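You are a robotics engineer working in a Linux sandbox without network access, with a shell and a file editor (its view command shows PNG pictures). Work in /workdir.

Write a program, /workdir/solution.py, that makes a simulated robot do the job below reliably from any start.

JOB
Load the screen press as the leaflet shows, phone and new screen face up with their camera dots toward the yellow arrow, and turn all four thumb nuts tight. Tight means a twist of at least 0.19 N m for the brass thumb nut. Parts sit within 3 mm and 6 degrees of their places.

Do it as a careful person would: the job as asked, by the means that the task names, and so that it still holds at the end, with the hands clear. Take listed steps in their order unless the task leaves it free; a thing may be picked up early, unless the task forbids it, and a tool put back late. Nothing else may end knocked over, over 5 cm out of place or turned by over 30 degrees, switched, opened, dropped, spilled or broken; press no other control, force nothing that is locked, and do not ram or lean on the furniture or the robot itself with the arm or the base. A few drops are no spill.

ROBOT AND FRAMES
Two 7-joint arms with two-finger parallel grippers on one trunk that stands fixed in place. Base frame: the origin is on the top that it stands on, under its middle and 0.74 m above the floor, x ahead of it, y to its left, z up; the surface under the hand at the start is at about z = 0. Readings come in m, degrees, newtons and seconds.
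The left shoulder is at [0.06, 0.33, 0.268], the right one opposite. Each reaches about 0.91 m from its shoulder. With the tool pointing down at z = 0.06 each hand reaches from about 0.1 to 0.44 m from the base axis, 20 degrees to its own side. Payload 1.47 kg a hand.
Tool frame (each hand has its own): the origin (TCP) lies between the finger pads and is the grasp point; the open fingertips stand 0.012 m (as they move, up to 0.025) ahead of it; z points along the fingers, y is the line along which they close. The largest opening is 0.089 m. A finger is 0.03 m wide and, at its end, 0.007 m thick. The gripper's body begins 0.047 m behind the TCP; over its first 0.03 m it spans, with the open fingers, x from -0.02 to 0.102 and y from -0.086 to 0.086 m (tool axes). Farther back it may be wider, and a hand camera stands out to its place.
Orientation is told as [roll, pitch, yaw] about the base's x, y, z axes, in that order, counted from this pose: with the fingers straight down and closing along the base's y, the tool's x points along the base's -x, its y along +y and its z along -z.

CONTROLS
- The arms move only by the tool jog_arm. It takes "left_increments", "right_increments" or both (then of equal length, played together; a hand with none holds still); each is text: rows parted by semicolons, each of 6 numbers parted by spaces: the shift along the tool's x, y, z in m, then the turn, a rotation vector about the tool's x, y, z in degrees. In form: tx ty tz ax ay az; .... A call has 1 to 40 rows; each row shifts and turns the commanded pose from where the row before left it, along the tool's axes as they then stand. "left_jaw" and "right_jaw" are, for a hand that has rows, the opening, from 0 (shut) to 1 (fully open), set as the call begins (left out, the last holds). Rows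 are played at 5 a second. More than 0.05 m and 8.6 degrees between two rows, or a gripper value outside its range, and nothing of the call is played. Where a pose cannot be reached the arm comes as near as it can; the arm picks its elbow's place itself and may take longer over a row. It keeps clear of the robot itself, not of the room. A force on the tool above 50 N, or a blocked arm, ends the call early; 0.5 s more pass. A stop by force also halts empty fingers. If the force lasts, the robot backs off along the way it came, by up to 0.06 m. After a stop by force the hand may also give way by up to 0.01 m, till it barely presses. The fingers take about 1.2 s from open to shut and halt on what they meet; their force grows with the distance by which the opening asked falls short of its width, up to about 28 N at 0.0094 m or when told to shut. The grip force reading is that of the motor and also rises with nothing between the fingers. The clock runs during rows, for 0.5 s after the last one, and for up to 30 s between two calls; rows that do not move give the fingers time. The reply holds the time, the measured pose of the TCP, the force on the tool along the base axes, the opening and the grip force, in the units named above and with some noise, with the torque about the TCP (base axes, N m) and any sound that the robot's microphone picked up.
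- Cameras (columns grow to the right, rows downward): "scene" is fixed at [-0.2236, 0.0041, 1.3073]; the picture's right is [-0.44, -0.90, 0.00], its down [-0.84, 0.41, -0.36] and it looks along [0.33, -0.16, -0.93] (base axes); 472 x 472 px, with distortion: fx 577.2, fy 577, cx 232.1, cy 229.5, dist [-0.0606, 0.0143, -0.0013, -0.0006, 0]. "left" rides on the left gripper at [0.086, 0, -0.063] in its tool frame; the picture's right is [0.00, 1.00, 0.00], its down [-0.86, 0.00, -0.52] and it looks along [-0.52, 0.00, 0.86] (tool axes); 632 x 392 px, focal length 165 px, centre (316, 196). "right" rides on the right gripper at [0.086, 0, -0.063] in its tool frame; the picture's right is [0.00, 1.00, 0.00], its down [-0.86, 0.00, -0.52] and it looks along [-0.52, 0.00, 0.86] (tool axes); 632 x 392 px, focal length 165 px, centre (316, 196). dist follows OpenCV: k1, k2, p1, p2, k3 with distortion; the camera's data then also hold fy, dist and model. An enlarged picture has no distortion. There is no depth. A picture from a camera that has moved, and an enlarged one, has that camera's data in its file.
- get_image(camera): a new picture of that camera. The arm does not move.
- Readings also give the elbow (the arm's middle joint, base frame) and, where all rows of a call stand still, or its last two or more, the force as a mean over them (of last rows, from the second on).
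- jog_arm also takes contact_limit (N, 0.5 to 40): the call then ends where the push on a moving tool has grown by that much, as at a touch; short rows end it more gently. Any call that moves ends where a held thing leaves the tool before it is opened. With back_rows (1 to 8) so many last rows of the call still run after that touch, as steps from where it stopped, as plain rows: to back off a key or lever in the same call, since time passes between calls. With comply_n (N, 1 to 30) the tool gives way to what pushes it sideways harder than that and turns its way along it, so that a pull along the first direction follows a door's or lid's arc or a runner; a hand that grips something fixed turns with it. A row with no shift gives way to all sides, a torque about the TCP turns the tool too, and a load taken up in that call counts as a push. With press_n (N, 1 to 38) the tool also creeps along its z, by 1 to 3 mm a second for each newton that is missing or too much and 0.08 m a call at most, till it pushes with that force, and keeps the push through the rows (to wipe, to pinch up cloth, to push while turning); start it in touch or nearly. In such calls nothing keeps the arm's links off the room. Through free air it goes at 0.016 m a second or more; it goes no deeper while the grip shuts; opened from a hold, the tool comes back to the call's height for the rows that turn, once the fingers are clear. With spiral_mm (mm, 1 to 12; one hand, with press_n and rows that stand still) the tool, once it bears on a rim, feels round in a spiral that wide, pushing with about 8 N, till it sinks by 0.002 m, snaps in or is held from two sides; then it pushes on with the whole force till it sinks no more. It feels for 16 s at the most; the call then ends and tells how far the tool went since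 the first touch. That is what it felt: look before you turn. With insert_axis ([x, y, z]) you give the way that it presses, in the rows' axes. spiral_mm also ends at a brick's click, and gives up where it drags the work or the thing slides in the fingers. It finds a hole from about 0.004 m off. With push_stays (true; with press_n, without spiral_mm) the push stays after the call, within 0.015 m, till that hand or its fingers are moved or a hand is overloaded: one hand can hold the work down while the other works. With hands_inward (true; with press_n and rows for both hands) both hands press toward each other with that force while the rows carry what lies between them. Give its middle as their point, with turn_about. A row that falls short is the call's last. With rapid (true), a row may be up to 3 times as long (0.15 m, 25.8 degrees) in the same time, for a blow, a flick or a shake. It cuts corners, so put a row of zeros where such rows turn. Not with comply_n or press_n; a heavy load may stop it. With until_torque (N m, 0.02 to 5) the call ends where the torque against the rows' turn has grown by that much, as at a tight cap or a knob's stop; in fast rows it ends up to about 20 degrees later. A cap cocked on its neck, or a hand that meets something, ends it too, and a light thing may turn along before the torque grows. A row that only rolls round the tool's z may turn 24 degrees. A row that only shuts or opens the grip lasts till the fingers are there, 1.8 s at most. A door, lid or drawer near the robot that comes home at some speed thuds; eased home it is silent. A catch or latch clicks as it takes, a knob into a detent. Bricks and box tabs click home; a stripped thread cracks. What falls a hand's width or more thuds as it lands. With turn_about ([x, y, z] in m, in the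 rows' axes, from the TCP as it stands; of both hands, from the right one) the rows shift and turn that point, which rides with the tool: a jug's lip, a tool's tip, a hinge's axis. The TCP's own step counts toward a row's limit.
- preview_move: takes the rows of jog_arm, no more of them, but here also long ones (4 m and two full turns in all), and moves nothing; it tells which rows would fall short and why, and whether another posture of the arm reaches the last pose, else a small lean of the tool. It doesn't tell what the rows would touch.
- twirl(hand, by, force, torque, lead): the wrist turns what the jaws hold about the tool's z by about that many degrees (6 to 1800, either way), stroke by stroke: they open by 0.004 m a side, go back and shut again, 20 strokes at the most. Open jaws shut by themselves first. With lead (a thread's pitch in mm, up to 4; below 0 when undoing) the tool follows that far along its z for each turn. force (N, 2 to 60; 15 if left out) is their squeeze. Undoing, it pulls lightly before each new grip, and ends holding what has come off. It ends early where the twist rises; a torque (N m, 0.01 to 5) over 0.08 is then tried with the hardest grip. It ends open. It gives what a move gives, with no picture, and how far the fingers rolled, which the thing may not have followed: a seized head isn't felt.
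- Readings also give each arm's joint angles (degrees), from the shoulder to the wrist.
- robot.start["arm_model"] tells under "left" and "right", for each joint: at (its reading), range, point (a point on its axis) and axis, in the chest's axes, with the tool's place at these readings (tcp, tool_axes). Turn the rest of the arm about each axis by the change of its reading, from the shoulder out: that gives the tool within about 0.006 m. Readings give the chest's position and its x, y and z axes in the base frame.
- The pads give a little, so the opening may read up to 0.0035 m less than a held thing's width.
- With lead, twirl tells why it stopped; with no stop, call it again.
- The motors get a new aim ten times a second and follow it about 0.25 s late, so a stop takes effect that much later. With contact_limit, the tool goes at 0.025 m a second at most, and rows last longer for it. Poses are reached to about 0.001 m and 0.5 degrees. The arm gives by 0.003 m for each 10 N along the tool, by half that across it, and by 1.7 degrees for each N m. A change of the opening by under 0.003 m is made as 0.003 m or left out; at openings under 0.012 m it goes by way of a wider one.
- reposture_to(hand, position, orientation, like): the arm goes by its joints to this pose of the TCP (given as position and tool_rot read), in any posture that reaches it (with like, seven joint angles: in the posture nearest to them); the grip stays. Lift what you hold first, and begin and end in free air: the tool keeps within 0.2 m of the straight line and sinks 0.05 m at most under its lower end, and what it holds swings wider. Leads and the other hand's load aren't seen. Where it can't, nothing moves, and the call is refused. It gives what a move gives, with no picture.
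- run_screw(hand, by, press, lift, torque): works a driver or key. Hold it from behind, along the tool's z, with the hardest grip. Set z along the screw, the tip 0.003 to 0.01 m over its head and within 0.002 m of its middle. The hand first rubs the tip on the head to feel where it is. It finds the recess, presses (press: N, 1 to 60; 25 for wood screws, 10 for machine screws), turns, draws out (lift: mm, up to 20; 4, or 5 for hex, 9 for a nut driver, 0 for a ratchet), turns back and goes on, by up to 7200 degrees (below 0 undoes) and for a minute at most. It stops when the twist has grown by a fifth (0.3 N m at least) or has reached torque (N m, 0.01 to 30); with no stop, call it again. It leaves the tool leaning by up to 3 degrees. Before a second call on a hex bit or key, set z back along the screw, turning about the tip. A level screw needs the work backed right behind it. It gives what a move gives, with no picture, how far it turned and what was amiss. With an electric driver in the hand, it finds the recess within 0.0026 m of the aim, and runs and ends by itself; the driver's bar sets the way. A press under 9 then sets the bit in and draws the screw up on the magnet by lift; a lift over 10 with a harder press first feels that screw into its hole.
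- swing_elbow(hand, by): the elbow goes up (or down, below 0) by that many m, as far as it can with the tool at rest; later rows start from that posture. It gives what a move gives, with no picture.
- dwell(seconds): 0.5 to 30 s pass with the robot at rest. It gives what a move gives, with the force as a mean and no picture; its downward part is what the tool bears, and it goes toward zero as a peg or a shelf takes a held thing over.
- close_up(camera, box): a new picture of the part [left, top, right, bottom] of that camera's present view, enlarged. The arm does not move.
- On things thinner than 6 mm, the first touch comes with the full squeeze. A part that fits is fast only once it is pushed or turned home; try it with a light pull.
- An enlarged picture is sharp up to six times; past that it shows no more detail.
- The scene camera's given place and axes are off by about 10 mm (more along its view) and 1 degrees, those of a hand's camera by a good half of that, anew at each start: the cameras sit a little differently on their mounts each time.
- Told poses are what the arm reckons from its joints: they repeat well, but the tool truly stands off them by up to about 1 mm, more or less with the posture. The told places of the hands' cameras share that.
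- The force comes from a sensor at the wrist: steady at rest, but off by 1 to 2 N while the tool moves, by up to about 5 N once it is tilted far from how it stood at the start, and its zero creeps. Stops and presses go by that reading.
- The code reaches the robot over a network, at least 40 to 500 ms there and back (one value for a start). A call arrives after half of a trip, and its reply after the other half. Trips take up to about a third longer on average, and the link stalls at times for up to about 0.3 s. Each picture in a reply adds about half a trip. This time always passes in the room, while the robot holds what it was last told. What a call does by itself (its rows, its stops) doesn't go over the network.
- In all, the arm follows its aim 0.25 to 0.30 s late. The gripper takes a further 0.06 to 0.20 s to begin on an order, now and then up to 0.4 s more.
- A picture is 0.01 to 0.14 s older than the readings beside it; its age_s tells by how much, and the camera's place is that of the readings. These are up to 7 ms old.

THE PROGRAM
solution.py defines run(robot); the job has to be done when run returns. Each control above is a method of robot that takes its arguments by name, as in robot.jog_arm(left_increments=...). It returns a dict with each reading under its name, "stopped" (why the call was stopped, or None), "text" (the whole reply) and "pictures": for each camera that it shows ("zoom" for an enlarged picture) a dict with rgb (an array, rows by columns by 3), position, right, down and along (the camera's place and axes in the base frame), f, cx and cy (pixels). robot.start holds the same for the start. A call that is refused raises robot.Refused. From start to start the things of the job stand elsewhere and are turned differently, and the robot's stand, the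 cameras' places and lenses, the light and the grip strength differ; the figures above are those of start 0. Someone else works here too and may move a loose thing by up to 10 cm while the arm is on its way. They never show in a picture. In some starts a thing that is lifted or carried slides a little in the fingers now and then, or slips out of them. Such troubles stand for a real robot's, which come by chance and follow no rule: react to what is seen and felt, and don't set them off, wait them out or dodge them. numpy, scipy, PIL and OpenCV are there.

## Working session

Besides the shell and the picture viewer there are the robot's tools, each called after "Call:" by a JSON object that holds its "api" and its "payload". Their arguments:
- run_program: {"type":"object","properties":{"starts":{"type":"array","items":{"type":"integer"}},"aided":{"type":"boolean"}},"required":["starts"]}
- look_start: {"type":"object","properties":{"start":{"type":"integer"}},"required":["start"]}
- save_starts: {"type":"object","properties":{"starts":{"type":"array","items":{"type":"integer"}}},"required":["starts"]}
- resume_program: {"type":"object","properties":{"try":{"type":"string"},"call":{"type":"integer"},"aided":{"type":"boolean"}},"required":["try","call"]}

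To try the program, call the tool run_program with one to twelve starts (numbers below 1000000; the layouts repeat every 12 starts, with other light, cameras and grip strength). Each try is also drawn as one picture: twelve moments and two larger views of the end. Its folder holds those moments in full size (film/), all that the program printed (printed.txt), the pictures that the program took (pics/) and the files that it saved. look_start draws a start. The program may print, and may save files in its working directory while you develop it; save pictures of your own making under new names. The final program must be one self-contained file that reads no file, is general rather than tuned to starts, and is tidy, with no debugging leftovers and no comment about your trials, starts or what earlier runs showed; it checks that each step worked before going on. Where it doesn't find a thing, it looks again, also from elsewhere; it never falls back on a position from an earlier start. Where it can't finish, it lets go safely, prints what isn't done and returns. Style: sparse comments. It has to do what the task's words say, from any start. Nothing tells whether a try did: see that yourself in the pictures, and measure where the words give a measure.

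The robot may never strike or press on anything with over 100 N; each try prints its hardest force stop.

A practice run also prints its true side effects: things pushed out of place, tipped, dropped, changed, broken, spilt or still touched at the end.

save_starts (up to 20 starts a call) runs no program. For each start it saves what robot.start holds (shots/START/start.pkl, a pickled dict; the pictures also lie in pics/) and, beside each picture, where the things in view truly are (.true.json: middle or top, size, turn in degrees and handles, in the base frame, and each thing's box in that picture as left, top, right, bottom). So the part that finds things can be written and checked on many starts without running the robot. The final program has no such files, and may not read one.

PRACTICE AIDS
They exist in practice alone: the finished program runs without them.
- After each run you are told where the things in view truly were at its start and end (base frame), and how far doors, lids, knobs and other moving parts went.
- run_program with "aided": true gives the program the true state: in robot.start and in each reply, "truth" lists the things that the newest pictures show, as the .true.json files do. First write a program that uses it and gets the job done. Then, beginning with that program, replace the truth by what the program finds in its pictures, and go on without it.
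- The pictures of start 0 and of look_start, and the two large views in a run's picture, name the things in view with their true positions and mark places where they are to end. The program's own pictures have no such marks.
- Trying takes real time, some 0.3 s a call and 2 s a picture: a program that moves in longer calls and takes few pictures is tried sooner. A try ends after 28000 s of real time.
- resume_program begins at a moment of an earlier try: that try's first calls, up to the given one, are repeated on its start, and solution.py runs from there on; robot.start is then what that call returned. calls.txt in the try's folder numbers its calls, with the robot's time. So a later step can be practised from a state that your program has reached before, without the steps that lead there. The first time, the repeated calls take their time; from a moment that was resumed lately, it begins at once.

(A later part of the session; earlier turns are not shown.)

```bash
cd /workdir; cat src/d_find.py; cat dev/ed.py
```

```text
# ---------------------------------------------------------------- finding things

class Plan:
    """A picture laid flat at the height z, in which the outlines of flat shapes are sought."""

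    def __init__(self, view, z, cell, reach=.33):
        x, y = (np.arange(c - reach, c + reach, cell) for c in view.p[:2])
        self.P = np.dstack([*np.meshgrid(x, y, indexing='ij'), np.full((len(x), len(y)), z)])
        self.cell, self.seen = cell, view.sees(self.P)
        tones = cv2.GaussianBlur(view.sample(view.pixel(self.P)), (0, 0), .6)
        self.slopes = [g * self.seen[..., None] * 3 for g in np.gradient(tones, axis=(0, 1))]

    def edge(self, outward, signed):
        """How clear an edge across this direction is; a signed one has to be lighter inside."""
        (x, y), (a, b) = self.slopes, outward[:2].astype(np.float32)
        if signed:
            return np.clip((-(x[..., 0] * a + y[..., 0] * b) - .5 * np.abs(x[..., 0] * b - y[..., 0] * a)) / .4, -1, 1)
        along, across = (np.sqrt(np.einsum('ijk,ijk->ij', g, g)) for g in (x * a + y * b, x * b - y * a))
        return np.clip((along - across) / .2, 0, 1)

    def score(self, sides, signed):
        """For each place, the mean clearness along sides given as (points, outward direction)."""
        total = np.zeros(self.seen.shape, np.float32)
        for points, outward in sides:
            edge = self.edge(outward, signed)
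            for i, j in np.rint(points[:, :2] / self.cell).astype(int):
                total += np.roll(edge, (-i, -j), (0, 1))
        return total / sum(len(points) for points, _ in sides)

    def peaks(self, score, least, apart):
        tops = (score >= cv2.dilate(score, np.ones((int(apart / self.cell) * 2 + 1,) * 2))) & (score > least) & self.seen
        return sorted(zip(*np.nonzero(tops)), key=lambda k: -score[k])

    def rectangles(self, length, width, signed, step, least):
        """Middle and heading of each likely rectangle."""
        scores = []
        for angle in range(0, 180, step):
            along, across = level(angle), level(angle + 90)
            spread = np.linspace(-.38, .38, 9)[:, None]
            sides = [(s * width / 2 * across + spread * length * along, s * across) for s in (-1, 1)]
            sides += [(s * length / 2 * along + spread[::2] * width * across, s * along) for s in (-1, 1)]
            scores.append(self.score(sides if signed else [(np.r_[a[0], b[0]], a[1]) for a, b in (sides[:2], sides[2:])], signed))
        return [(self.P[k], step * np.argmax([score[k] for score in scores]))
                for k in self.peaks(np.max(scores, 0), least, width / 8)[:24]]

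    def washers(self, outer, inner):
        ways = circle(1, count=12)
        sides = [(np.array([outer * way, -inner * way]), way) for way in ways]
        return [self.P[k] for k in self.peaks(self.score(sides, True), .4, outer)[:12]]


def standing(kind, p, angle=0):
    return Part(kind, np.r_[p[:2], kind.rest + kind.height / 2], turn(UP, angle))


def face(view, part):
    """Tones from all over a part."""
    kind = part.kind
    P = part.at(np.concatenate([kind.hull[::3] * share for share in (.3, .55, .8)]))
    return view.sample(view.pixel(P[view.sees(P)])) if view.sees(P).any() else np.zeros((1, 3))


def shows_label(view, part):
    x, y, hue = part.kind.label
    P = part.at(np.r_[circle(.002), circle(.004)] + [x, y, part.kind.height / 2])
    return has_hue(view.sample(view.pixel(P)), hue, .25).mean() > .35


def looks_right(view, part):
    """Whether the colours inside a part's outline are those of its kind."""
    kind, tones = part.kind, face(view, part)
    if kind.hue is not None:
        least = {NUT: np.where(tones[:, 0] > GLARE, .15, .55), BACKS[SCREEN]: .55}.get(kind, .45)
        return has_hue(tones, kind.hue, least).mean() > .5
    if (np.linalg.norm(tones[:, 1:], axis=1) < .27).mean() < .7:
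        return False
    if kind is PLATE:
        return not any(shows_label(view, Part(other, part.p, part.R @ turn(UP, a))) for other in (PHONE, SCREEN) for a in (0, 180))
    if kind is SLEEVE:
        ground = view.sample(view.pixel(part.p + circle(.016))), view.tones[::8, ::8]
        return np.percentile(tones[:, 0], 70) > np.mean([np.median(some[..., 0]) for some in ground]) + .12
    return shows_label(view, part)


def is_shown(target, views):
    """Whether the views show a part at a pose."""
    seen = fit(target, views, .004, (.003, .003, .0005 if len(views) == 1 else .0025, 0, 0, .05))
    log('  check', target.kind.name, ((seen.p - target.p) * 1e3).round(1), round(angle_of(seen.R @ target.R.T), 1), round(seen.match, 2), looks_right(views[-1], seen))  #DEV
    return (seen.match > (.5 if target.kind is SLEEVE else .3) and is_near(seen, target)
            and any(looks_right(view, seen) for view in views))


def peg_shows(peg, views):
    """Whether the tip of a peg stands out of its hole."""
    tip = peg.at(np.outer(np.linspace(.009, .0135, 4), UP))
    log('  peg', [(round(heading(view.p - peg.p)), int(has_hue(view.sample(view.pixel(tip)), RED, .3, .35).sum())) for view in views])  #DEV
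    return any(has_hue(view.sample(view.pixel(tip)), RED, .3, .35).sum() > 2 for view in views
               if np.linalg.norm((view.p - peg.p)[:2]) > .45 * (view.p - peg.p)[2])


def guesses(view, kinds):
    """Rough poses of parts that stand as they are laid out."""
    for kind in kinds:
        if kind.hue is not None:
            for p, length, width, angle in blobs(view, kind.hue, kind.rest + kind.height / 2):
                if .5 * kind.length < length < 1.4 * kind.length + 1.5 * kind.height and width > .35 * kind.width:
                    yield standing(kind, p, angle)
    if SLEEVE in kinds:
        yield from (standing(SLEEVE, p) for p in Plan(view, SLEEVE.height, .0012).washers(.007, .0035))
    yield from sheet_guesses(view, [kind for kind in kinds if kind in GREY_SHEETS], .018, .5)


def sheet_guesses(view, kinds, z, least):
    for p, angle in Plan(view, z, .002).rectangles(.124, .058, False, 3, least) if kinds else ():
        yield from (standing(kind, p, angle + a) for kind in kinds for a in (0, 180) if kind.label or not a)


def resting(part, view, foot):
    """A part moved along the line of sight till its foot is at some height."""
    return Part(part.kind, view.point(view.pixel(part.p), part.p[2] + foot - part.foot), part.R)


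def best_of(parts):
    return max(parts, key=lambda part: part.match)


def refine(part, views, reach):
    """The part fitted to several views at once, on whichever support suits them best."""
    return best_of(fit(resting(part, views[0], foot), views, reach, (.004, .004, .0005, 0, 0, .1)) for foot in part.kind.rests)


def in_sight(view, part, room, known):
    ray = view.point(view.pixel(part.p) + np.zeros((16, 1)), np.linspace(part.p[2], CLUTTER, 16)[:, None])
    return (view.sees(part.at(part.kind.hull[::5])).mean() > .7 and room.shows(view.p, part.p)
            and trunk_distance(part.p * [1, 1, 0]) > .004
            and all(other.distance(ray).min() > 0 for other in known))


def recognise(views, room, kinds, known):
    """The parts of these kinds that the views show as they are laid out, beside the known ones."""
    rough = []
    for view in views:
        for guess in guesses(view, kinds):
            if in_sight(view, guess, room, known) and (guess.kind.hue is not None or looks_right(view, guess)):
                part = fit(guess, [view], .004, (.006, .006, .002, 0, 0, .2))
                if part.match > .5 and looks_right(view, part):
                    rough.append((part, view))
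    fine = []
    for part, view in sorted(rough, key=lambda pair: -pair[0].match):
        if not any(other.kind is part.kind and np.linalg.norm(other.p - part.p) < .003 for other in fine):
            others = [v for v in views if v is not view and in_sight(v, part, room, known)]
            others.sort(key=lambda v: np.linalg.norm(v.p - part.p))
            fine.append(best_of([refine(part, [view, other], .004) for other in others[:2]] or [refine(part, [view], .003)]))
    chosen = []
    for part in sorted(fine, key=lambda p: p.kind.round + .3 * (p.kind is PLATE) - p.match):
        spare = part.kind.round or sum(other.kind is part.kind for other in chosen) < part.kind.count
        if spare and part.match > .5 and not any(part.covers(other) for other in chosen + known):
            chosen.append(part)
    return chosen


def fallen_sheets(views, kind, near, reach):
    """Poses of a sheet that has no colour to be told by, at any height and somewhat tilted."""
    rough = []
    for view, z in itertools.product(views, (.006, .02, .04)):
        for guess in sheet_guesses(view, [kind], z, .4):
            guess.p[2] = z - kind.height / 2
            if np.abs(guess.p - near)[:2].max() < reach and looks_right(view, guess):
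                rough.append((fit(guess, [view], .008, (.008, .008, .008, .15, .15, .1)), view))
    spots = []
    for part, view in sorted(rough, key=lambda pair: -pair[0].match):
        if part.match > .45 and looks_right(view, part) and sum(np.linalg.norm((part.p - p)[:2]) < .015 for p in spots) < 2:
            spots.append(part.p)
            part = best_of(fit(resting(part, view, foot), views, .008, (.008, .008, .008, .15, .15, .1))
                           for foot in (part.foot, *np.arange(0, .05, .008)))
            part = fit(part, views, .003, (.004, .004, .004, .15, .15, .1))
            flat = fit(Part(kind, part.p, turn(UP, heading(part.R[:, 0]))), views, .003, (.004, .004, .004, 0, 0, .1))
            if looks_right(view, part) and part.foot > -.004:
                yield part if part.tilted and part.match > flat.match + .02 else flat


class Silhouettes:
    """A search for parts of one kind in any pose, by how well their outlines enclose their colour in several views."""
    WAYS = circle(1, count=12)[:, :2].astype(np.float32)

    def __init__(self, views, kind, things):
        self.views, self.kind, self.things, self.random = views, kind, things, np.random.default_rng()
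        self.hull = kind.hull[::2] if kind.round else kind.hull[np.arange(32) % 4 % 3 == 0]
        self.masks = [self.mask(view) for view in views]
        self.leaning = np.array([kind is not BAR_ON_FACE, 1, 0])

    def mask(self, view):
        """For each pixel 1 where it has the part's colour, -1 where it has not, and 0 where that cannot be told."""
        light = view.tones[..., 0]
        if self.kind is SLEEVE:
            size = int(.03 / view.grain(view.point(view.centre, 0))) * 2 + 1
            ground = cv2.medianBlur((light * 40).astype(np.uint8), min(size, 201)) / 40
            mask = np.clip((light - ground - .2) / .1, -1, 1 - 2 * (np.linalg.norm(view.tones[..., 1:], axis=2) > .25))
        else:
            least, spread = (.45, .16) if self.kind in (NUT, TOKEN, PAD) else (.3, .4) if self.kind.hue == GREEN else (.45, .3)
            mask = np.where(has_hue(view.tones, self.kind.hue, least, spread) & (light > 3.3), 1, -1 * (view.rgb.max(2) < 250))
        return (mask * view.sees(view.point(np.dstack(np.indices(light.shape)[::-1]) + 0., .01))).astype(np.float32)

    def scores(self, P, R, margin):
        total, corners = np.zeros(len(P)), P[:, None] + self.hull @ R.transpose(0, 2, 1)
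        for view, mask in zip(self.views, self.masks):
            uv = view.pixel(corners).astype(np.float32)
            uv = np.take_along_axis(uv, (uv @ self.WAYS.T).argmax(1)[..., None], 1)
            sides = np.roll(uv, -1, 1) - uv
            lengths = np.linalg.norm(sides, axis=2) + 1e-6
            outward = (sides[..., ::-1] * [1, -1] * (margin / view.grain(P)[:, None] / lengths)[..., None]).astype(np.float32)
            inside, outside = (sum(cv2.remap(mask, uv + t * sides + s * outward, None, cv2.INTER_LINEAR)
                                   for t in (.12, .37, .63, .88)) / 4 for s in (-1, 1))
            total += ((.65 * inside - .35 * outside) * lengths).sum(1) / lengths.sum(1)
        return total / len(self.views) + 50 * np.minimum(corners[..., 2].min(1) + .002, 0)

    def seeds(self, near, reach):
        """Random places round a point that have the part's colour in two views."""
        P = self.random.uniform([-reach, -reach, .002], [reach, reach, .062], (800, 1000, 3)) + near * [1, 1, 0]
        votes = sum(cv2.remap(cv2.blur(mask, (5, 5)), view.pixel(P).astype(np.float32), None, cv2.INTER_NEAREST) > 0
                    for view, mask in zip(self.views, self.masks))
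        P = self.random.permutation(np.repeat(P[votes >= (2 if len(self.views) > 2 else 1)], 8, 0))
        return P[:9000 if self.kind.round else 30000]

    def climb(self, P, R, tilting):
        """The best pose near some seeds, by ever finer random steps."""
        size, random = self.kind.width ** .5 * .03, self.random
        for step in .7 ** np.arange(8):
            chosen, steps = np.arange(300) % len(P), random.uniform(0, step, (300, 1)) * (np.arange(300)[:, None] >= len(P))
            spins = random.normal(0, .3, (300, 3)) * steps
            P = P[chosen] + random.normal(0, size, (300, 3)) * [1, 1, 2] * steps
            R = (Rotation.from_rotvec(spins * UP).as_matrix() @ R[chosen]
                 @ Rotation.from_rotvec(spins * self.leaning * tilting).as_matrix())
            best = np.argsort(-self.scores(P, R, .0008 + size * step / 2))[:10]
            P, R = P[best], R[best]
        flipped = R[0, 2, 2] < 0 and self.kind not in (PEG, NUT)
        return Part(self.kind, P[0], R[0] @ turn([1, 0, 0], 180 * flipped))

    def settle(self, part, tilting):
        """A pose fitted to the edges. Plain attitudes and the usual supports are given the benefit of the doubt."""
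        axes = turn(UP, heading(part.R[:, 0]))
        part = fit(part, self.views, .003, (.003, .003, .005, *self.leaning[:2] * .15 * tilting, .1), axes)
        foot = min((0, TRAY, RISER, BED), key=lambda z: abs(z - part.foot))
        supported = abs(foot - part.foot) < .002 and not tilting
        if supported:
            part = fit(Part(part.kind, part.p + (foot - part.foot) * UP, part.R), self.views, .002, (.002, .002, 0, 0, 0, .05))
        hull = part.at(part.kind.hull)
        alone = np.min([trunk_distance(hull)] + [thing.distance(hull) for thing in self.things]) > .004 + part.kind.length / 10
        doubt = (.04 * tilting + .03 * (not supported) + .05 * (alone and (foot > 0 or not supported))
                 + .12 * (part.kind is PEG and part.R[2, 2] < -.7))
        part.match = .6 * part.match + .4 * self.scores(part.p[None], part.R[None], .001)[0] - doubt
        return part

    def parts(self, near, reach):
        """The best pose at each likely spot."""
        kind, P, random = self.kind, self.seeds(near, reach), self.random
        if not len(P):
            return
        plain = (0, 90, 180) if kind in (PEG, NUT) else (0, 90) if kind.round else (0,)
        tilts = [np.zeros((len(P), 2)) + [tilt, 0] for tilt in plain]
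        tilts.append(random.uniform(0, [180, 0], (len(P), 2)) if kind.round
                     else random.normal(0, [20, 0] if kind is BAR_ON_FACE else [12, 35], (len(P), 2)))
        R = [Rotation.from_euler('ZYX', np.c_[random.uniform(0, 360, len(P)), some], degrees=True).as_matrix() for some in tilts]
        scores = np.array([self.scores(P, some, .0008 + kind.width ** .5 * .015) for some in R]) + .3
        for _ in range(10):
            if scores.max() < .45:
                return
            close = np.linalg.norm(P - P[scores.max(0).argmax()], axis=1) < max(.013, kind.length / 4)
            part = best_of(self.settle(self.climb(P[k], R[n][k], n == len(plain)), n == len(plain))
                           for n, k in enumerate(np.argsort(-scores * close)[:, :10]))
            scores[:, close | (part.distance(P) < .003)] = 0
            yield part


def find_fallen(views, kind, near, reach, things):
    """Poses of parts of one kind round a point, however they lie on the bench or on other things; the clearest first."""
    found = []
    for shape in (BAR_ON_FACE, BAR_ON_EDGE) if kind is BAR else filter(None, (kind, BACKS.get(kind))):
        by_edges = shape in (*GREY_SHEETS, BACKS[SCREEN])
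        for part in fallen_sheets(views, shape, near, reach) if by_edges else Silhouettes(views, shape, things).parts(near, reach):
            if shape is BAR_ON_EDGE:
                part.R = part.R @ turn([1, 0, 0], math.copysign(90, -part.R[2, 1]))
            part.kind, part.face_down = kind, shape is BACKS.get(kind)
            found.append(part)
    found.sort(key=lambda part: -part.match)
    return [part for k, part in enumerate(found) if kind.round or all(other.share_of(part) < .45 for other in found[:k])]


def find_leaflet(views):
    """The middle of the leaflet's foot, and the heading that faces it; or None."""
    half, found = Room.LEAFLET_WIDTH / 2, []
    rise = Room.LEAFLET_HEIGHT / 2 / math.sin(math.radians(Room.LEAFLET_SLOPE))
    card = Kind('leaflet', 1, slab(2 * rise, 2 * half, .001, 0))
    card.tint = LIGHT
    for view in views:
        plan = Plan(view, 0, .003, .55)
        for angle in range(-16, 17, 2):
            ahead, side = level(angle), level(angle + 90)
            score = plan.score([(np.linspace(-half, half, 60)[:, None] * side, -ahead)], True)
            R = turn(UP, angle) @ turn([0, 1, 0], -Room.LEAFLET_SLOPE)
            found += [(score[k], Part(card, plan.P[k] + rise * R[:, 0], R)) for k in plan.peaks(score, .55, .03)[:1]]
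    found = [fit(part, views, .015, (.02, .02, 0, 0, 0, .05)) for _, part in sorted(found, key=lambda f: -f[0])[:4]]
    best = max(found, key=lambda part: part.match, default=None)
    log('leaflet', best and (best.at([-rise, 0, 0]), heading(best.R[:, 0]), best.match))  #DEV
    find_leaflet.best = best  #DEV
    if best and best.match > .25:
        return best.at([-rise, 0, 0]), heading(best.R[:, 0]), half
A,B,C,D,J=['/workdir/src/'+x+'.py' for x in 'a_motion b_camera c_parts d_find e_job'.split()]
def sub(f,a,b,n=1):
    s=open(f).read(); assert s.count(a)>=1,(f,a); open(f,'w').write(s.replace(a,b) if n==0 else s.replace(a,b,n))
def between(f,a,b,new):
    s=open(f).read(); i=s.index(a); j=s.index(b,i) if b else len(s); open(f,'w').write(s[:i]+new+s[j:])
```

```bash
cd /workdir; sed -n 295,540p src/e_job.py
```

```text
class Job:
    def __init__(self, robot):
        self.robot, self.room, self.random = robot, Room(), np.random.default_rng()
        self.left, self.right = self.arms = [Hand(robot, name, self.room) for name in SHOULDER]
        self.left.other, self.right.other = self.right, self.left
        self.places, self.fitted = list(places()), []
        self.overview, self.rests = [], []
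        self.loose, self.clues, self.dismissed = [], [], []
        self.blocked, self.missed = [], []
        self.last_seen, self.searches, self.in_doubt = {}, collections.Counter(), False

    @property
    def todo(self):
        return [place for place in self.places if place not in self.fitted]

    def lacks(self, kind):
        """How many parts of a kind are still to be found."""
        return sum(place.kind is kind for place in self.todo) - sum(part.kind is kind for part in self.loose)

    def hands_for(self, p):
        return sorted(self.arms, key=lambda arm: np.linalg.norm(p - SHOULDER[arm.name]) + .05 * (arm is self.right))

    def choices(self, p):
        """The hands and the postures of their wrists by which to work at a point, the handier ones first."""
        arms = self.hands_for(p)
        return [(arm, arm.usual) for arm in arms] + [(arm, arm.unusual) for arm in arms]

    def fixtures(self, arm):
        return [arm.press] + [part.within(arm.press) for part in [Part(STUD, stud) for stud in STUDS] + self.fitted]

    def obstacles(self, arm):
        return self.loose + self.fixtures(arm) + [part for rest in self.rests for part in supports(rest)]

    def landing(self, arm, place):
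        """Where a part comes to rest when it is put in its place; a nut stops on the end of its thread."""
        target = place.within(arm.press)
        target.p[2] += THREAD * (place.kind is NUT)
        return target

    # -------- looking round

    def survey(self):
        first = [View(self.robot.start['pictures'][arm.name], arm.eye) for arm in self.arms]
        self.room.leaflet = find_leaflet(first)
        for arm in self.arms:
            TAG[0] = 'survey'  #DEV
            views = [view for x, y in OUTLOOKS[arm.name] for view in self.look_from(arm, [x, y, .2], 0)]
            balance(arm.eye, views)
            self.overview += views
            self.measure_press(arm)
        for view in first + self.overview:
            view.correct()
        self.room.leaflet = find_leaflet(first)
        self.loose = recognise(self.overview, self.room, KINDS, self.fixtures(self.left))
        self.rests = [standing(part.kind, part.p, heading(part.R[:, 0])) for part in self.loose if not part.kind.round]
        log('survey', {kind.name: self.lacks(kind) for kind in KINDS if self.lacks(kind)})  #DEV

    def look_from(self, arm, p, side, at=None, zoom=1.6):
        pose = Pose(np.array(p, float), tool_axes(side))
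        q = arm.posture([pose], arm.usual)
        if q is not None:
            arm.other.park()
            with contextlib.suppress(Unreachable):
                arm.travel(pose, q)
                return [arm.eye.look(at, zoom)]
        return []

    def measure_press(self, arm):
        found = [pair[0] for pair in map(find_press, self.overview) if pair]
        press = arm.other.press or max(found, key=lambda part: part.match, default=None)
        if press is None:
            raise Trouble('the press is not to be seen')
        views, first = [], round((heading(arm.R[:, 0]) + SENSE[arm.name] * arm.q[6]) / 45)
        TAG[0] = 'press'  #DEV
        for count, k in enumerate(range(first - 4, first + 4)):
            aside = .04 * level(135 * k + 45)
            for shift in aside, -aside, .05 * level(-60 * SENSE[arm.name]):
                if len(views) <= count:
                    views += self.look_from(arm, press.p + shift + (.105 + .04 * (k % 2)) * UP, 45 * k, press.p, 1.8)
        arm.press = calibrate(arm.eye, views)
        arm.marks = Marks(arm.press, views)

    def press_stands(self, arm):
        """Whether one of the marks on the press is seen where it should be."""
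        camera = arm.p + arm.R @ arm.eye.place
        TAG[0] = 'mark'  #DEV
        for mark in sorted((0, 1), key=lambda mark: np.linalg.norm(arm.marks.middle(arm.press, mark) - camera)):
            if arm.marks.confirm(arm.eye.look(arm.marks.middle(arm.press, mark), 2.8), arm.press, mark):
                return True
        return False

    def find_press_again(self, arm):
        """Look at the press from several sides, and follow it if it has moved."""
        old = guess = arm.press
        TAG[0] = 'again'  #DEV
        for sides in (0, 180), (30, 150, 210, -30), (0, 180, 90, -90):
            views = [view for side in heading(guess.R[:, 0]) + np.array(sides)
                     for view in self.look_from(arm, guess.p + .15 * UP, side, guess.p + .06 * level(side), 1.7)]
            new = arm.marks.locate(views, guess) if views else Part(PRESS, guess.p, guess.R)
            log('PRESS', new.p, round(heading(new.R[:, 0]), 1), round(new.match, 2), len(views))  #DEV
            unmoved = np.abs(new.at(STUDS) - old.at(STUDS)).max() < .0012
            if new.match > (.3 if unmoved else .7):
                for hand in [] if unmoved else self.arms:
                    hand.press = hand.press.seen_from(old).within(new)
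                return
            guess = new if new.match > .4 else guess
        raise Trouble('the press cannot be made out')

    def look_round(self, arm, p, side, height, offsets, zoom=1.6):
        """A view of a point from about one side, with the hand at the first of some offsets that it can take."""
        for angle, offset in itertools.product(side + np.array([0, 35, -35]), offsets):
            view = self.look_from(arm, np.r_[p[:2], height] + offset * level(angle), angle, p, zoom)
            if view:
                return view
        return []

    def look_about(self, p, *stance):
        """Views of a point from three sides, by the nearer hand and, if that gets too few, by the other."""
        views = []
        for arm in self.hands_for(p):
            if len(views) < 2:
                sides = heading(p - SHOULDER[arm.name]) + self.random.uniform(-15, 15) + np.array([60, 180, 300])
                views += [view for side in sides for view in self.look_round(arm, p, side, *stance)]
        return views

    def look_across(self, p, views, zoom):
        """Add views of a point from any side that has room, for where a hand cannot get above it."""
        for arm, bearing, askew in itertools.product(self.hands_for(p), 30 * self.random.permutation(12), (120, -120)):
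            spot = np.r_[p[:2], .18] + .13 * level(bearing)
            camera = spot + tool_axes(bearing + askew) @ arm.eye.place
            if len(views) < 3 and self.room.shows(camera, p) and all(np.linalg.norm(view.p - camera) > .08 for view in views):
                views += self.look_from(arm, spot, bearing + askew, p, zoom)

    def is_new(self, part):
        """Whether a find is none of the known parts, and lies where a part can lie."""
        known = self.loose + self.dismissed + self.fixtures(self.left)
        return (min(self.room.distance(part.p), trunk_distance(part.p * [1, 1, 0])) > -.003
                and all(old.distance(part.p) > (.002 if old.kind is part.kind else -.001)
                        for old in known if old.kind is not STUD))

    def follow_up(self, clue):
        """Look where a part may be: a wide look gives closer clues, a close one gives the part."""
        kind, wide = clue.kind, clue.reach > CLOSE
        TAG[0] = ('search ' if wide else 'over ') + kind.name  #DEV
        zoom = 1.6 if wide else zoom_for(kind, False)
        views = [] if wide else self.look_about(clue.p, max(.13, clue.p[2] + .09), (0, -.04, .03, -.08), zoom)
        if baseline(views) < .08:
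            views += self.look_about(clue.p * [1, 1, not wide], .18, (-.06, -.01, -.11, .04), zoom)
        if baseline(views) < .08:
            self.look_across(clue.p * [1, 1, not wide], views, zoom)
        found = find_fallen(views, kind, clue.p, clue.reach, self.obstacles(self.left)) if views else []
        log(TAG[0], clue.p.round(3), len(views), 'call', CALLS[0], [(part.p.round(4), part.R[:, 2].round(2), round(part.match, 2), self.is_new(part), 'DOWN' * part.face_down) for part in found if part.match > .35])  #DEV
        self.clues = [other for other in self.clues if other is not clue]
        closer = []
        for part in found:
            if part.match < (.4 if wide else .5 if kind.round else .45) or not self.is_new(part):
                continue
            if wide and all(np.linalg.norm((part.p - other.p)[:2]) > .04 for other in closer):
                closer.append(Clue(kind, part.p, CLOSE, clue.tries))
            elif not wide and self.lacks(kind) > 0:
                part.tries = clue.tries
                self.loose.append(part)
        self.clues[:0] = closer

    def expect(self, kind, p, tries=0):
        """Note that a part should lie at a point, or else somewhere round it."""
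        self.last_seen[kind] = p
        self.clues[:0] = [Clue(kind, p, reach, tries) for reach in (CLOSE, WIDE)]

    def mislay(self, part, reason):
        """Stop trusting the pose of a part; returns the trouble to be raised."""
        self.loose.remove(part)
        self.expect(part.kind, part.p, part.tries)
        return Trouble(reason % part.kind.name)

    def search(self, kind):
        """Look for a missing part in the press, then all over the bench, beginning where one was last seen."""
        self.searches[kind] += 1
        if self.searches[kind] == 1:
            return self.audit()
        if self.searches[kind] == 3:
            self.dismissed = []
        if self.searches[kind] > 3:
            raise Hopeless('no %s is to be found where it can be gripped' % kind.name)
        start = self.last_seen.get(kind, HOME['right'])
        spots = [np.array([x, y, 0]) for x in (0, .19, .38) for y in np.arange(-.7, .5, .19)]
        spots.sort(key=lambda p: np.linalg.norm((p - start)[:2]))
        self.clues = [Clue(kind, p, WIDE, 0) for p in [start] + spots]

    # -------- planning

    def ranked(self, arm, options, wrists):
        """The ways to those of some (cost, pose, opening) that an arm can take, the cheaper ones first."""
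        for _, (p, R), opening in sorted(options, key=lambda option: option[0] + arm.effort(option[1])):
            if not any(way.arm is arm and np.linalg.norm(way.p - p) < .012 and angle_of(way.R.T @ R) < 6 for way in self.blocked):
                yield from filter(None, [arm.approach(Pose(p, R), opening, wrists)])

    def placings(self, arm, held, target, others, wrists):
        """The ways to bring a held part to a pose, those with most room for the fingers first."""
        kind, width, options = held.kind, span(held), []
        flips = (0, 180) if kind in (SLEEVE, TOKEN) or target.toppled else (0,)
        safe_fall = {PEG: .002, SLEEVE: .003}.get(target.upright and kind, .012)
        for angle, flip in itertools.product(range(0, 360, 10 if kind.round else 360 if kind.label else 180), flips):
            R = turn(UP, angle) @ target.R @ turn([0, 1, 0], flip) @ held.R.T
            fall = max(0, -lowest_point(Pose(target.p - R @ held.p, R), width))
            if R[2, 2] < -.4 and fall < safe_fall:
                pose = Pose(target.p - R @ held.p + fall * UP, R)
                gap = min(finger_room(pose, width + slack, others) for slack in (0, .005))
                if gap > .0008:
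                    options.append((-min(gap, .007) * 3000, pose, width + .005))
        return self.ranked(arm, options, wrists)

    def seatings(self, arm, held, place):
        """The ways to bring a held part to its place."""
        others = [part for part in self.fixtures(arm)[1:] if place.kind.round or part.kind.round]
        if abs(held.R[2, 2]) > .97 and abs(held.R[1, 2]) < .09:
            yield from self.placings(arm, held, self.landing(arm, place), others, arm.usual)

    def grips(self, arm, part, poses, wrists, least_gap):
        """The ways to grip a part by some (cost, pose). Poses like one that has missed come last."""
        others = [other for other in self.obstacles(arm) if other is not part and other.top > part.foot + .0015
                  and (part.astray or other.kind is not BOARD)]
        options = []
        for cost, pose in poses:
            held = part.seen_from(pose)
            if bites(held):
                gap, slack = max((min(finger_room(pose, span(held) + slack, others), slack / 2), slack)
                                 for slack in (.013, .008, .005)[:2 + part.astray])
                misses = sum((way.R[:, 1] @ pose.R[:, 1]) ** 4 * max(0, 1 - np.linalg.norm(way.p - pose.p) / .03) for way in self.missed)
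                if gap > least_gap:
                    options.append((cost - gap * 1000 + 7 * misses, pose, span(held) + slack))
        return self.ranked(arm, options, wrists)

    def floor_under(self, part):
        """How low the fingertips may go beside a part."""
        layers = [other.top for other in self.loose + self.fixtures(self.left)
                  if other.kind in (PRESS, *SHEETS) and other.top < part.foot + .0015 and other.covers(part)]
        return max([TRAY * (part.foot > TRAY / 2)] + layers)

    def grip_plans(self, part, place):
        """The ways to grip a part: first those by which it can go straight to its place, or can be stood up."""
        choices, floor = self.choices(part.p), self.floor_under(part)
        if not part.toppled:
            for leans, (arm, wrists) in itertools.product([(0,), SMALL_LEANS], choices[:3]):
                for way in itertools.islice(self.grips(arm, part, plain_grips(part, leans, floor), wrists, .002), 8):
```

```bash
cd /workdir; sed -n 540,780p src/e_job.py; cat src/dev.py; cat dev/t73.py dev/rp.py
```

```text
                for way in itertools.islice(self.grips(arm, part, plain_grips(part, leans, floor), wrists, .002), 8):
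                    if not place or any(self.seatings(arm, squared(part.seen_from(way)), place)):
                        yield way
        elif not any(np.linalg.norm((way.p - part.p)[:2]) < .05 for way in self.missed):
            for arm, wrists in choices:
                yield from self.grips(arm, part, righting_grips(part), wrists, .002)
        poses = [*(lifting_grips(part) if part.toppled else plain_grips(part, LARGE_LEANS, floor)), *pinches(part)]
        for arm, wrists in choices:
            yield from self.grips(arm, part, poses, wrists, -.002 if part.astray or part.tries > 2 else .002)

    def reach(self, ways, what, *strokes):
        """Go above the first of some ways that the robot can take, and from whose end it can make these strokes."""
        for way in itertools.islice(ways, 40):
            arm = way.arm
            arm.other.park()
            if arm.held is None and abs(arm.jaw - way.opening) > .002:
                arm.grip(way.opening)
            try:
                arm.travel(Pose(hover_over(way.p, way.R), way.R), way.q, [above(way.p, way.R), way.p, *(way.p + s for s in strokes)])
                return way
            except Unreachable:
                self.blocked.append(way)
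        raise Unreachable('there is no way to ' + what)

    # -------- picking up

    def examine(self, arm, part):
        """Bring the pose of a part up to date by a look from two sides; returns the views."""
        kind = part.kind
        TAG[0] = 'hover ' + kind.name  #DEV
        views = [arm.eye.look(part.p, zoom_for(kind, False))] + arm.second_sight(part.p, zoom_for(kind, False))
        found = [new for new in recognise(views, self.room, [kind], self.fixtures(arm)) if new.covers(part)]
        seen = best_of(found) if found else refine(part, views, .005)
        log('  seen', arm.name, seen.p.round(4), ((seen.p - part.p) * 1e3).round(1), round(seen.match, 2), len(views), len(found))  #DEV
        if seen.match < .55 or not any(looks_right(view, seen) for view in views) and not found:
            raise self.mislay(part, 'the %s is not where it was')
        part.p, part.R, part.match = seen.p, seen.R, seen.match
        return views

    def aim_closely(self, way, part, views):
        """Take a last look at a part from just above; returns the way to grip it, corrected by that."""
        arm, kind = way.arm, part.kind
        arm.go(hover_over(way.p, way.R, part.top + .035), way.R)
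        TAG[0] = 'near ' + kind.name  #DEV
        view = arm.eye.look(part.p, zoom_for(kind, True))
        check = fit(part, [view], .004, (.01, .01, .0005, 0, 0, .2))
        seen = fit(part, views + [view], .002, (.003, .003, .0005, 0, 0, .1))
        log('  near', arm.polar(arm.pose)[3:].round(), ((check.p - part.p) * 1e3).round(1), round(check.match, 2), ((seen.p - part.p) * 1e3).round(1), round(seen.match, 2), arm.q.round())  #DEV
        if check.match < .45 or np.linalg.norm((check.p - part.p)[:2]) > .003:
            raise self.mislay(part, 'the %s has moved')
        spin = np.eye(3) if kind.round else seen.R @ part.R.T
        way = way._replace(p=seen.p + spin @ (way.p - part.p), R=spin @ way.R)
        part.p, part.R = seen.p, seen.R
        return way

    def pick(self, part, place):
        """Take a part up; returns the hand that holds it. One that lies astray has just been looked at from all sides."""
        kind, views = part.kind, []
        part.tries += 1
        log(kind.name, part.p.round(3), part.R[:, 2].round(2), round(part.match, 2), 'try', part.tries, 'call', CALLS[0])  #DEV
        for _ in range(4):
            way = self.reach(self.grip_plans(part, place), 'grip the ' + kind.name)
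            arm = way.arm
            if part.astray or part.tries > 2:
                if arm.feel_down(above(way.p, way.R), way.R, 5):
                    self.missed.append(way)
                    raise self.mislay(part, 'the hand meets something above the %s')
                break
            if views and views[0].eye is arm.eye:
                way = self.aim_closely(way, part, views)
                break
            views = self.examine(arm, part)
        else:
            raise Trouble('neither hand gets at the %s' % kind.name)
        self.take(way, part)
        self.loose.remove(part)
        TAG[0] = 'gripped ' + kind.name  #DEV
        if not kind.round:
            arm.first_sight = arm.sight_held()
            arm.allow_for(arm.held, arm.first_sight, .004)
            self.in_doubt |= arm.press.covers(part) and bool(self.fitted)
        arm.rise()
        return arm

    def take(self, way, part):
        """Go down round a part, feeling for the ground where the fingertips come near it, and close the fingers."""
        arm, p, R = way[:3]
        held = part.seen_from(way)
        width, thin = span(held), part.kind.height < THIN
        arm.settle(above(p, R, (arm.p - p) @ way_up(p, R)), R, .0004)
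        growth = max(0, lowest_point(way, arm.opening) - lowest_point(way, width))
        probing = part.astray and lowest_point(way, width) < part.foot + .002
        if part.astray: log('  take', arm.name, arm.polar(arm.pose)[3:].round(), (held.p * 1e3).round(1), round(width, 4), round(arm.opening, 4), probing, arm.q.round())  #DEV
        if arm.feel_down(above(p, R, -(growth + .004) * probing), R, 4, .002 if part.astray else .03):
            rise = (arm.p - p) @ way_up(p, R) + growth + (-.0007 if thin else .0004)
            log('   touched', round(rise * 1e3, 1), ((arm.p - p) * 1e3).round(1), arm.force.round(1))  #DEV
            p = above(p, R, rise)
            held = part.seen_from(Pose(p, R)) if rise > .0015 else held
            if not bites(held, .0008):
                self.missed.append(way)
                raise self.mislay(part, 'the fingers meet something beside the %s')
        elif probing:
            p = p + (.0008, 0, -.0012)[part.tries % 3] * UP
        arm.settle(p, R)
        arm.grip(width - (.0065 if thin else .0095))
        if not -.004 < arm.opening - width < .0018 + .002 * part.tilted:
            log('   opening', arm.opening)  #DEV
            arm.grip(way.opening)
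            self.missed.append(way)
            raise self.mislay(part, 'the fingers do not close on the %s')
        arm.hold(squared(held))

    # -------- sliding

    def is_stuck(self, part):
        """Whether a part has withstood two more tries at gripping it."""
        return part.tries % 3 == 2 and (part.astray or part.tries > 3)

    def strokes(self, part):
        """Shifts that take a part clear of its neighbours without running it into any, the best first."""
        press, kind, ring = self.left.press, part.kind, circle(1, count=160)
        others = [other for other in self.obstacles(self.left) if other is not part and np.linalg.norm(other.p - part.p) < .25]
        rim = part.at(kind.hull if kind.round else ring / np.abs(ring).max(1)[:, None] * [kind.length / 2, kind.width / 2, 0])
        below = part.p * [1, 1, 0] + BED / 2 * UP
        on_press = part.foot > BED - .005 and press.distance(below) < 0
        tall = [other for other in others if other.kind not in (RIB, BOARD) and other.top > (BED + .001) * on_press]

        uphill = part.R[:, 1] * np.sign(part.R[2, 1]) * (abs(part.R[2, 1]) > .07 and kind in SHEETS)

        def gaps(P, parts):
            return np.min([trunk_distance(P) / 4, self.room.distance(P) / 4] + [other.distance(P) for other in parts], 0)

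        found = []
        for way in map(level, heading(part.R[:, 0]) + np.arange(0, 360, 22.5)):
            front = rim[part.distance(rim + .002 * way) > part.distance(rim) + .0006]
            least = np.minimum(gaps(front, others), 0) - .001
            for length in np.arange(.004, .085, .004):
                off_press = press.distance(below + length * way) > max(-.005, press.distance(below) + .001)
                if on_press and off_press or (gaps(front + length * way, others) < least).any():
                    break
                room = gaps((rim + length * way) * [1, 1, 0] + (BED * on_press + .004) * UP, tall)
                crowding = np.sqrt(np.mean(np.maximum(.024 - room, 0) ** 2))
                leaning = np.interp(length * way @ uphill, [-.045, -.01, 0, .022], [0, .006, .006, 0])
                found.append((crowding + leaning + length / 25 + self.random.normal(0, .0004), length * way))
        return [stroke for _, stroke in sorted(found, key=lambda pair: pair[0]) if np.linalg.norm(stroke) > .007]

    def slidings(self, part, stroke, pushing):
        """The ways to bring the fingertips to a part for a stroke."""
        others = [other for other in self.obstacles(self.left) if other is not part]
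        options = []
        for cost, (p, R) in pushes(part, stroke, self.floor_under(part)) if pushing else touches(part, stroke):
            gaps = [finger_room(Pose(p + share * stroke, R), 0, others) for share in (0, .35, .7)]
            if min(gaps) > .0004:
                options.append((cost - min(*gaps, .008) * 500, Pose(p, R), .001))
        for arm, wrists in self.choices(part.p):
            yield from (way for way in self.ranked(arm, options, wrists)
                        if arm.approach(Pose(way.p + stroke, way.R), way.opening, wrists))

    def nudge(self, part):
        """Slide a part that the fingers cannot get round: push it from behind, or else drag it by a light press on its top."""
        part.tries += 1
        for stroke, pushing in itertools.product(self.strokes(part)[:12], (True, False)):
            with contextlib.suppress(Unreachable):
                arm, p, R = self.reach(self.slidings(part, stroke, pushing), 'slide it', stroke)[:3]
                break
        else:
            self.blocked = []
            raise self.mislay(part, 'there is no way to slide the %s')
        self.loose.remove(part)
        self.expect(part.kind, part.p + stroke, part.tries)
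        self.in_doubt |= arm.press.covers(part) and bool(self.fitted)
        log('NUDGE', part.kind.name, 'push' if pushing else 'drag', part.p.round(3), stroke.round(3), arm.name, arm.polar(arm.pose)[3:].round(), 'call', CALLS[0])  #DEV
        met = arm.feel_down(above(p, R), R) or arm.feel_down(above(p, R, -.002 if pushing else -.008), R, 2, .002)
        log('   met', met, ((arm.p - p) * 1e3).round(1), arm.force.round(1))  #DEV
        if pushing and arm.p[2] < p[2] + .004:
            arm.move(arm.p + .0006 * UP)
            arm.move(arm.p + stroke + .002 * unit(stroke), step=.0022, contact_limit=6)
        elif met and not pushing and arm.p[2] < p[2] + .012:
            arm.move(arm.p + stroke, step=.0022, press_n=3, insert_axis=(-R[2]).tolist())
        log('   slid', ((arm.p - p) * 1e3).round(1), arm.force.round(1), arm.q.round(), [l[:60] for l in arm.reply['text'].split('\n') if 'short' in l or 'reach' in l])  #DEV
        arm.rise()

    # -------- setting down

    def is_bare(self, patch):
        """Whether some points lie on open bench, away from the robot's columns and off the trays."""
        gaps = [part.distance(patch) for part in self.loose + [self.left.press]] + [self.room.leaflet_distance(patch) - .01]
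        gaps += [rest.distance(patch + RISER * UP) - .004 for rest in self.rests]
        gaps += [post_distance(patch, base, .15, 1) for base in SHOULDER.values()]
        tones = (view.sample(view.pixel(patch)) for view in self.overview if view.sees(patch).all())
        return np.min(gaps) > .008 and any((np.linalg.norm(some[:, 1:], axis=1) > .18).mean() < .03 for some in tones)

    def free_spots(self, arm, kind):
        """Places and headings for a part on the bench some way apart, those on the arm's side of the press first."""
        grid = np.array([[x, y, 0] for x in np.linspace(-1, 1, 13) for y in np.linspace(-1, 1, 7)])
        grid *= np.maximum([kind.length / 2 + .005, kind.width / 2 + .018, 0], .028)
        spots = [np.array([x, y, 0]) for x in np.arange(.18, .44, .02) for y in np.arange(-.66, .26, .02)]
        middle, used = .7 * HOME[arm.name] + .3 * arm.press.p, [way.p * [1, 1, 0] for way in self.missed]
        spots.sort(key=lambda spot: np.linalg.norm(spot - middle))
        for spot, angle in itertools.product(spots, (0,) if kind.round else (0, 90)):
            if all(np.linalg.norm(spot - p) > .055 for p in used) and self.is_bare(spot + grid @ turn(UP, angle)):
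                used.append(spot)
                yield spot, angle

    def set_downs(self, arm):
        """The ways to put the held part on a free rest of its size, to stand it on the bench, or else to lay it there."""
        held, kind, others = arm.held, arm.held.kind, self.obstacles(arm)
        rests = [standing(kind, rest.p, heading(rest.R[:, 0]) + angle) for rest in self.rests for angle in (0, 180)
                 if abs(rest.kind.width - kind.width) < .001 and not any(rest.covers(part) for part in self.loose)]
        rests.sort(key=lambda rest: np.linalg.norm(rest.p - SHOULDER[arm.name]) + 2 * np.linalg.norm(rest.p - arm.press.p))
        spots = list(itertools.islice(self.free_spots(arm, kind), 12))
        present = arm.wrists_of(arm.q)
        for tilt, choosy in ((0, False), (90, True), (90, False), (180, False))[:4 if kind.round else 1]:
            height = (kind.width if tilt == 90 else kind.height) / 2
            targets = rests + [Part(kind, spot + height * UP, turn(UP, angle + back) @ turn([0, 1, 0], tilt))
                               for spot, angle in spots for back in (0, 180)[:1 if kind.round else 2]]
            for wrists, target in itertools.product((present, PLAIN if present is FOLDED else FOLDED), targets):
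                ways = self.placings(arm, held, target if kind.round else edge_first(target, held), others, wrists)
                yield from itertools.islice((way for way in ways if not choosy or self.can_right(held.within(way))), 3)

    def can_right(self, part):
        return any(any(self.grips(arm, part, righting_grips(part), arm.usual, .005)) for arm in self.arms)

    def set_aside(self, arm):
        """Put the held part down, to be gripped anew."""
        kind = arm.held.kind
        way = self.reach(self.set_downs(arm), 'set the %s down' % kind.name)
        arm.go(above(way.p, way.R), way.R)
        if not arm.feel_down(above(way.p, way.R, .005), way.R, 3, .004):
            arm.feel_down(above(way.p, way.R, -.004), way.R, 2, .001)
        log('  aside', arm.name, arm.held.within(way).p.round(3), arm.held.within(way).R[:, 2].round(2), arm.polar(arm.pose)[3:].round(), ((arm.p - way.p) * 1e3).round(1), arm.force.round(1), 'call', CALLS[0])  #DEV
        self.expect(kind, arm.held.within(way).p)
        arm.release(way.opening + .003)

    def turn_over(self, giver):
        """Pass the held sheet to the other hand, which takes it from its far side; returns that hand."""
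        taker, held, kind = giver.other, giver.held, giver.held.kind
        wide, toward = kind.width + .02, MEETING_HEADING + 180 * (giver is self.left)
        fingers = -held.p @ held.R[:, 0]
        aim = [fingers - math.copysign(.038, fingers), 0, kind.height / 2 + .005]
        for R, side in itertools.product((tool_axes(toward, -70), tool_axes(toward + 180, 70)), (0, 180)):


import pickle, time, types, sys, base64, zlib
REFUSAL = 200
np.set_printoptions(precision=4, suppress=True, linewidth=200)
LOG, HARNESS = [], []
def log(*a):
    LOG.append(' '.join(map(str, a)))
    if str(a[0]) == 'LOST' and not HARNESS: print(*a)
KEPT, SNAPS, TAG, CALLS, STATE = [], {}, [''], [0], None
def keep(view):
    if TAG[0] is not None: KEPT.append(dict(n=len(KEPT), call=CALLS[0], tag=TAG[0], arm=view.eye.arm.name, rgb=cv2.imencode('.png', view.rgb)[1].tobytes(), f=view.f, centre=view.centre, told=view.told, tool=(*view.tool, view.opening), offset=view.eye.offset.copy(), truth=getattr(view.eye, 'truth', None), q=view.eye.arm.q))
def dump():
    open('log.txt', 'w').write('\n'.join(LOG) + '\n'); print(collections.Counter(l[8:50] for l in LOG if l.startswith('TROUBLE')))
    pickle.dump(KEPT, open('views.pkl', 'wb')); pickle.dump(SNAPS, open('snaps.pkl', 'wb'))
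class Counted:
    def __init__(s, robot):
        s.robot, s.Refused, s.start = robot, robot.Refused, robot.start
        if STATE: s.start = dict(pickle.loads(zlib.decompress(base64.b85decode(STATE)))['start'], **{k: v for k, v in robot.start.items() if k != 'pictures'})
    def __getattr__(s, name):
        def call(**k):
            CALLS[0] += 1
            r = getattr(s.robot, name)(**k)
            if r.get('stopped') and 'as was asked' not in r['stopped'] and 'spiral_mm' not in k and name != 'twirl': log('STOP', CALLS[0], name, r['stopped'][:200])
            for l in r['text'].split('\n'):
                if 'sound' in l or 'heard' in l or 'microphone' in l: log('SOUND', CALLS[0], l[:120])
            return r
        return call
BYNAME = {k.name: k for k in KINDS + (PRESS,)}
def pack(p): return p and (p.kind.name, p.p, p.R, p.match, p.tries, p.face_down)
def unpack(t):
    if t: p = Part(BYNAME[t[0]], t[1], t[2]); p.match = t[3]; p.tries = t[4] if len(t) > 4 else 0; p.face_down = len(t) > 5 and t[5]; return p
def snapshot(job):
    start = {'pictures': {}}
    for a in job.arms:
        pic = job.robot.start['pictures'][a.name]
        start.update({k: v for k, v in a.reply.items() if k.startswith(a.name)})
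        start['pictures'][a.name] = dict(pic, rgb=np.zeros_like(pic['rgb'][:1, :1]))
    SNAPS[CALLS[0]] = dict(start=start, n=len(job.fitted), fitted=[job.places.index(p) for p in job.fitted], rests=[pack(p) for p in job.rests], doubt=job.in_doubt, loose=[pack(p) for p in job.loose], leaflet=job.room.leaflet, last={k.name: p for k, p in job.last_seen.items()}, clues=[(c.kind.name, *c[1:]) for c in job.clues], places=[pack(p) for p in job.places], call=CALLS[0],
        arms=[dict(press=pack(a.press), jaw=a.jaw, marks=a.marks.patches, eye={k: v for k, v in vars(a.eye).items() if k not in ('arm', 'truth')}) for a in job.arms])
def restore(job):
    if not STATE: return False
    s = pickle.loads(zlib.decompress(base64.b85decode(STATE)))
    job.places = [unpack(p) for p in s['places']]
    job.fitted, job.rests, job.in_doubt = [job.places[k] for k in s['fitted']], [unpack(p) for p in s['rests']], s['doubt']
    job.loose, job.room.leaflet, CALLS[0] = [unpack(p) for p in s['loose']], s['leaflet'], s['call']
    job.last_seen, job.clues = {BYNAME[k]: p for k, p in s['last'].items()}, [Clue(BYNAME[c[0]], *c[1:]) for c in s['clues']]
    for a, d in zip(job.arms, s['arms']): a.press, a.jaw = unpack(d['press']), d['jaw']; vars(a.eye).update(d['eye']); a.marks = Marks.__new__(Marks); a.marks.patches = d['marks']
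    for k in s['views']:
        p, R = k['told']
        v = View(dict(rgb=cv2.imdecode(np.frombuffer(k['rgb'], np.uint8), 1), f=k['f'], cx=k['centre'][0] + .5, cy=k['centre'][1] + .5, position=p, right=R[:, 0], down=R[:, 1], along=R[:, 2]), getattr(job, k['arm']).eye)
        KEPT[-1]['tag'] = 'survey'; job.overview.append(v)
    return True
exec(open('/workdir/dev/rp.py').read())
r=Replay('050_start325'); C=sorted(r.T)
L=r.calibrate('left',C[:3],C[3:11]); R=r.calibrate('right',C[11:15],C[15:23])
print(L.press.p,R.press.p,L.eye.offset,R.eye.offset, L.eye.gains,R.eye.gains)
R.opening=.02
P=list(places())
for arm in ('left','right'):
  a=getattr(r.job,arm); a.opening=.02; print(arm)
  LOG.clear()
  plate=[p for p in P if p.kind is PLATE][0].within(a.press)
  for cs in ([582],[582,585],[594],[597],[600],[603]):
    print(cs,is_shown(plate,[r.view(c,arm) for c in cs]),LOG[-1])
  V=[r.view(c,arm) for c in (594,597,600,603)]
  for p in P[:4]: print(peg_shows(p.within(a.press),V),LOG[-1])
exec(open('/workdir/dev/data.py').read())
import re
sys.path.insert(0,'/workdir/dev')
from callpics import table
class Replay:
    def __init__(s, run):
        s.T=table(run); s.job=Job(Fake(0)); s.cache={}
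        for a in s.job.arms: a.opening=.03
    def view(s,c,arm):
        f=s.T[c]; j=json.load(open(f[:-3]+'json'))
        v=View(dict(j,rgb=np.array(Image.open(f).convert('RGB'))),getattr(s.job,arm).eye); v.call=c
        return v
    def calibrate(s, arm, survey, press):
        a=getattr(s.job,arm); a.opening=.0888
        S=[s.view(c,arm) for c in survey]; balance(a.eye,S)
        V=[s.view(c,arm) for c in press]
        a.press=calibrate(a.eye,V); a.marks=Marks(a.press,V)
        for v in S: v.correct()
        s.job.overview+=S
        return a
```

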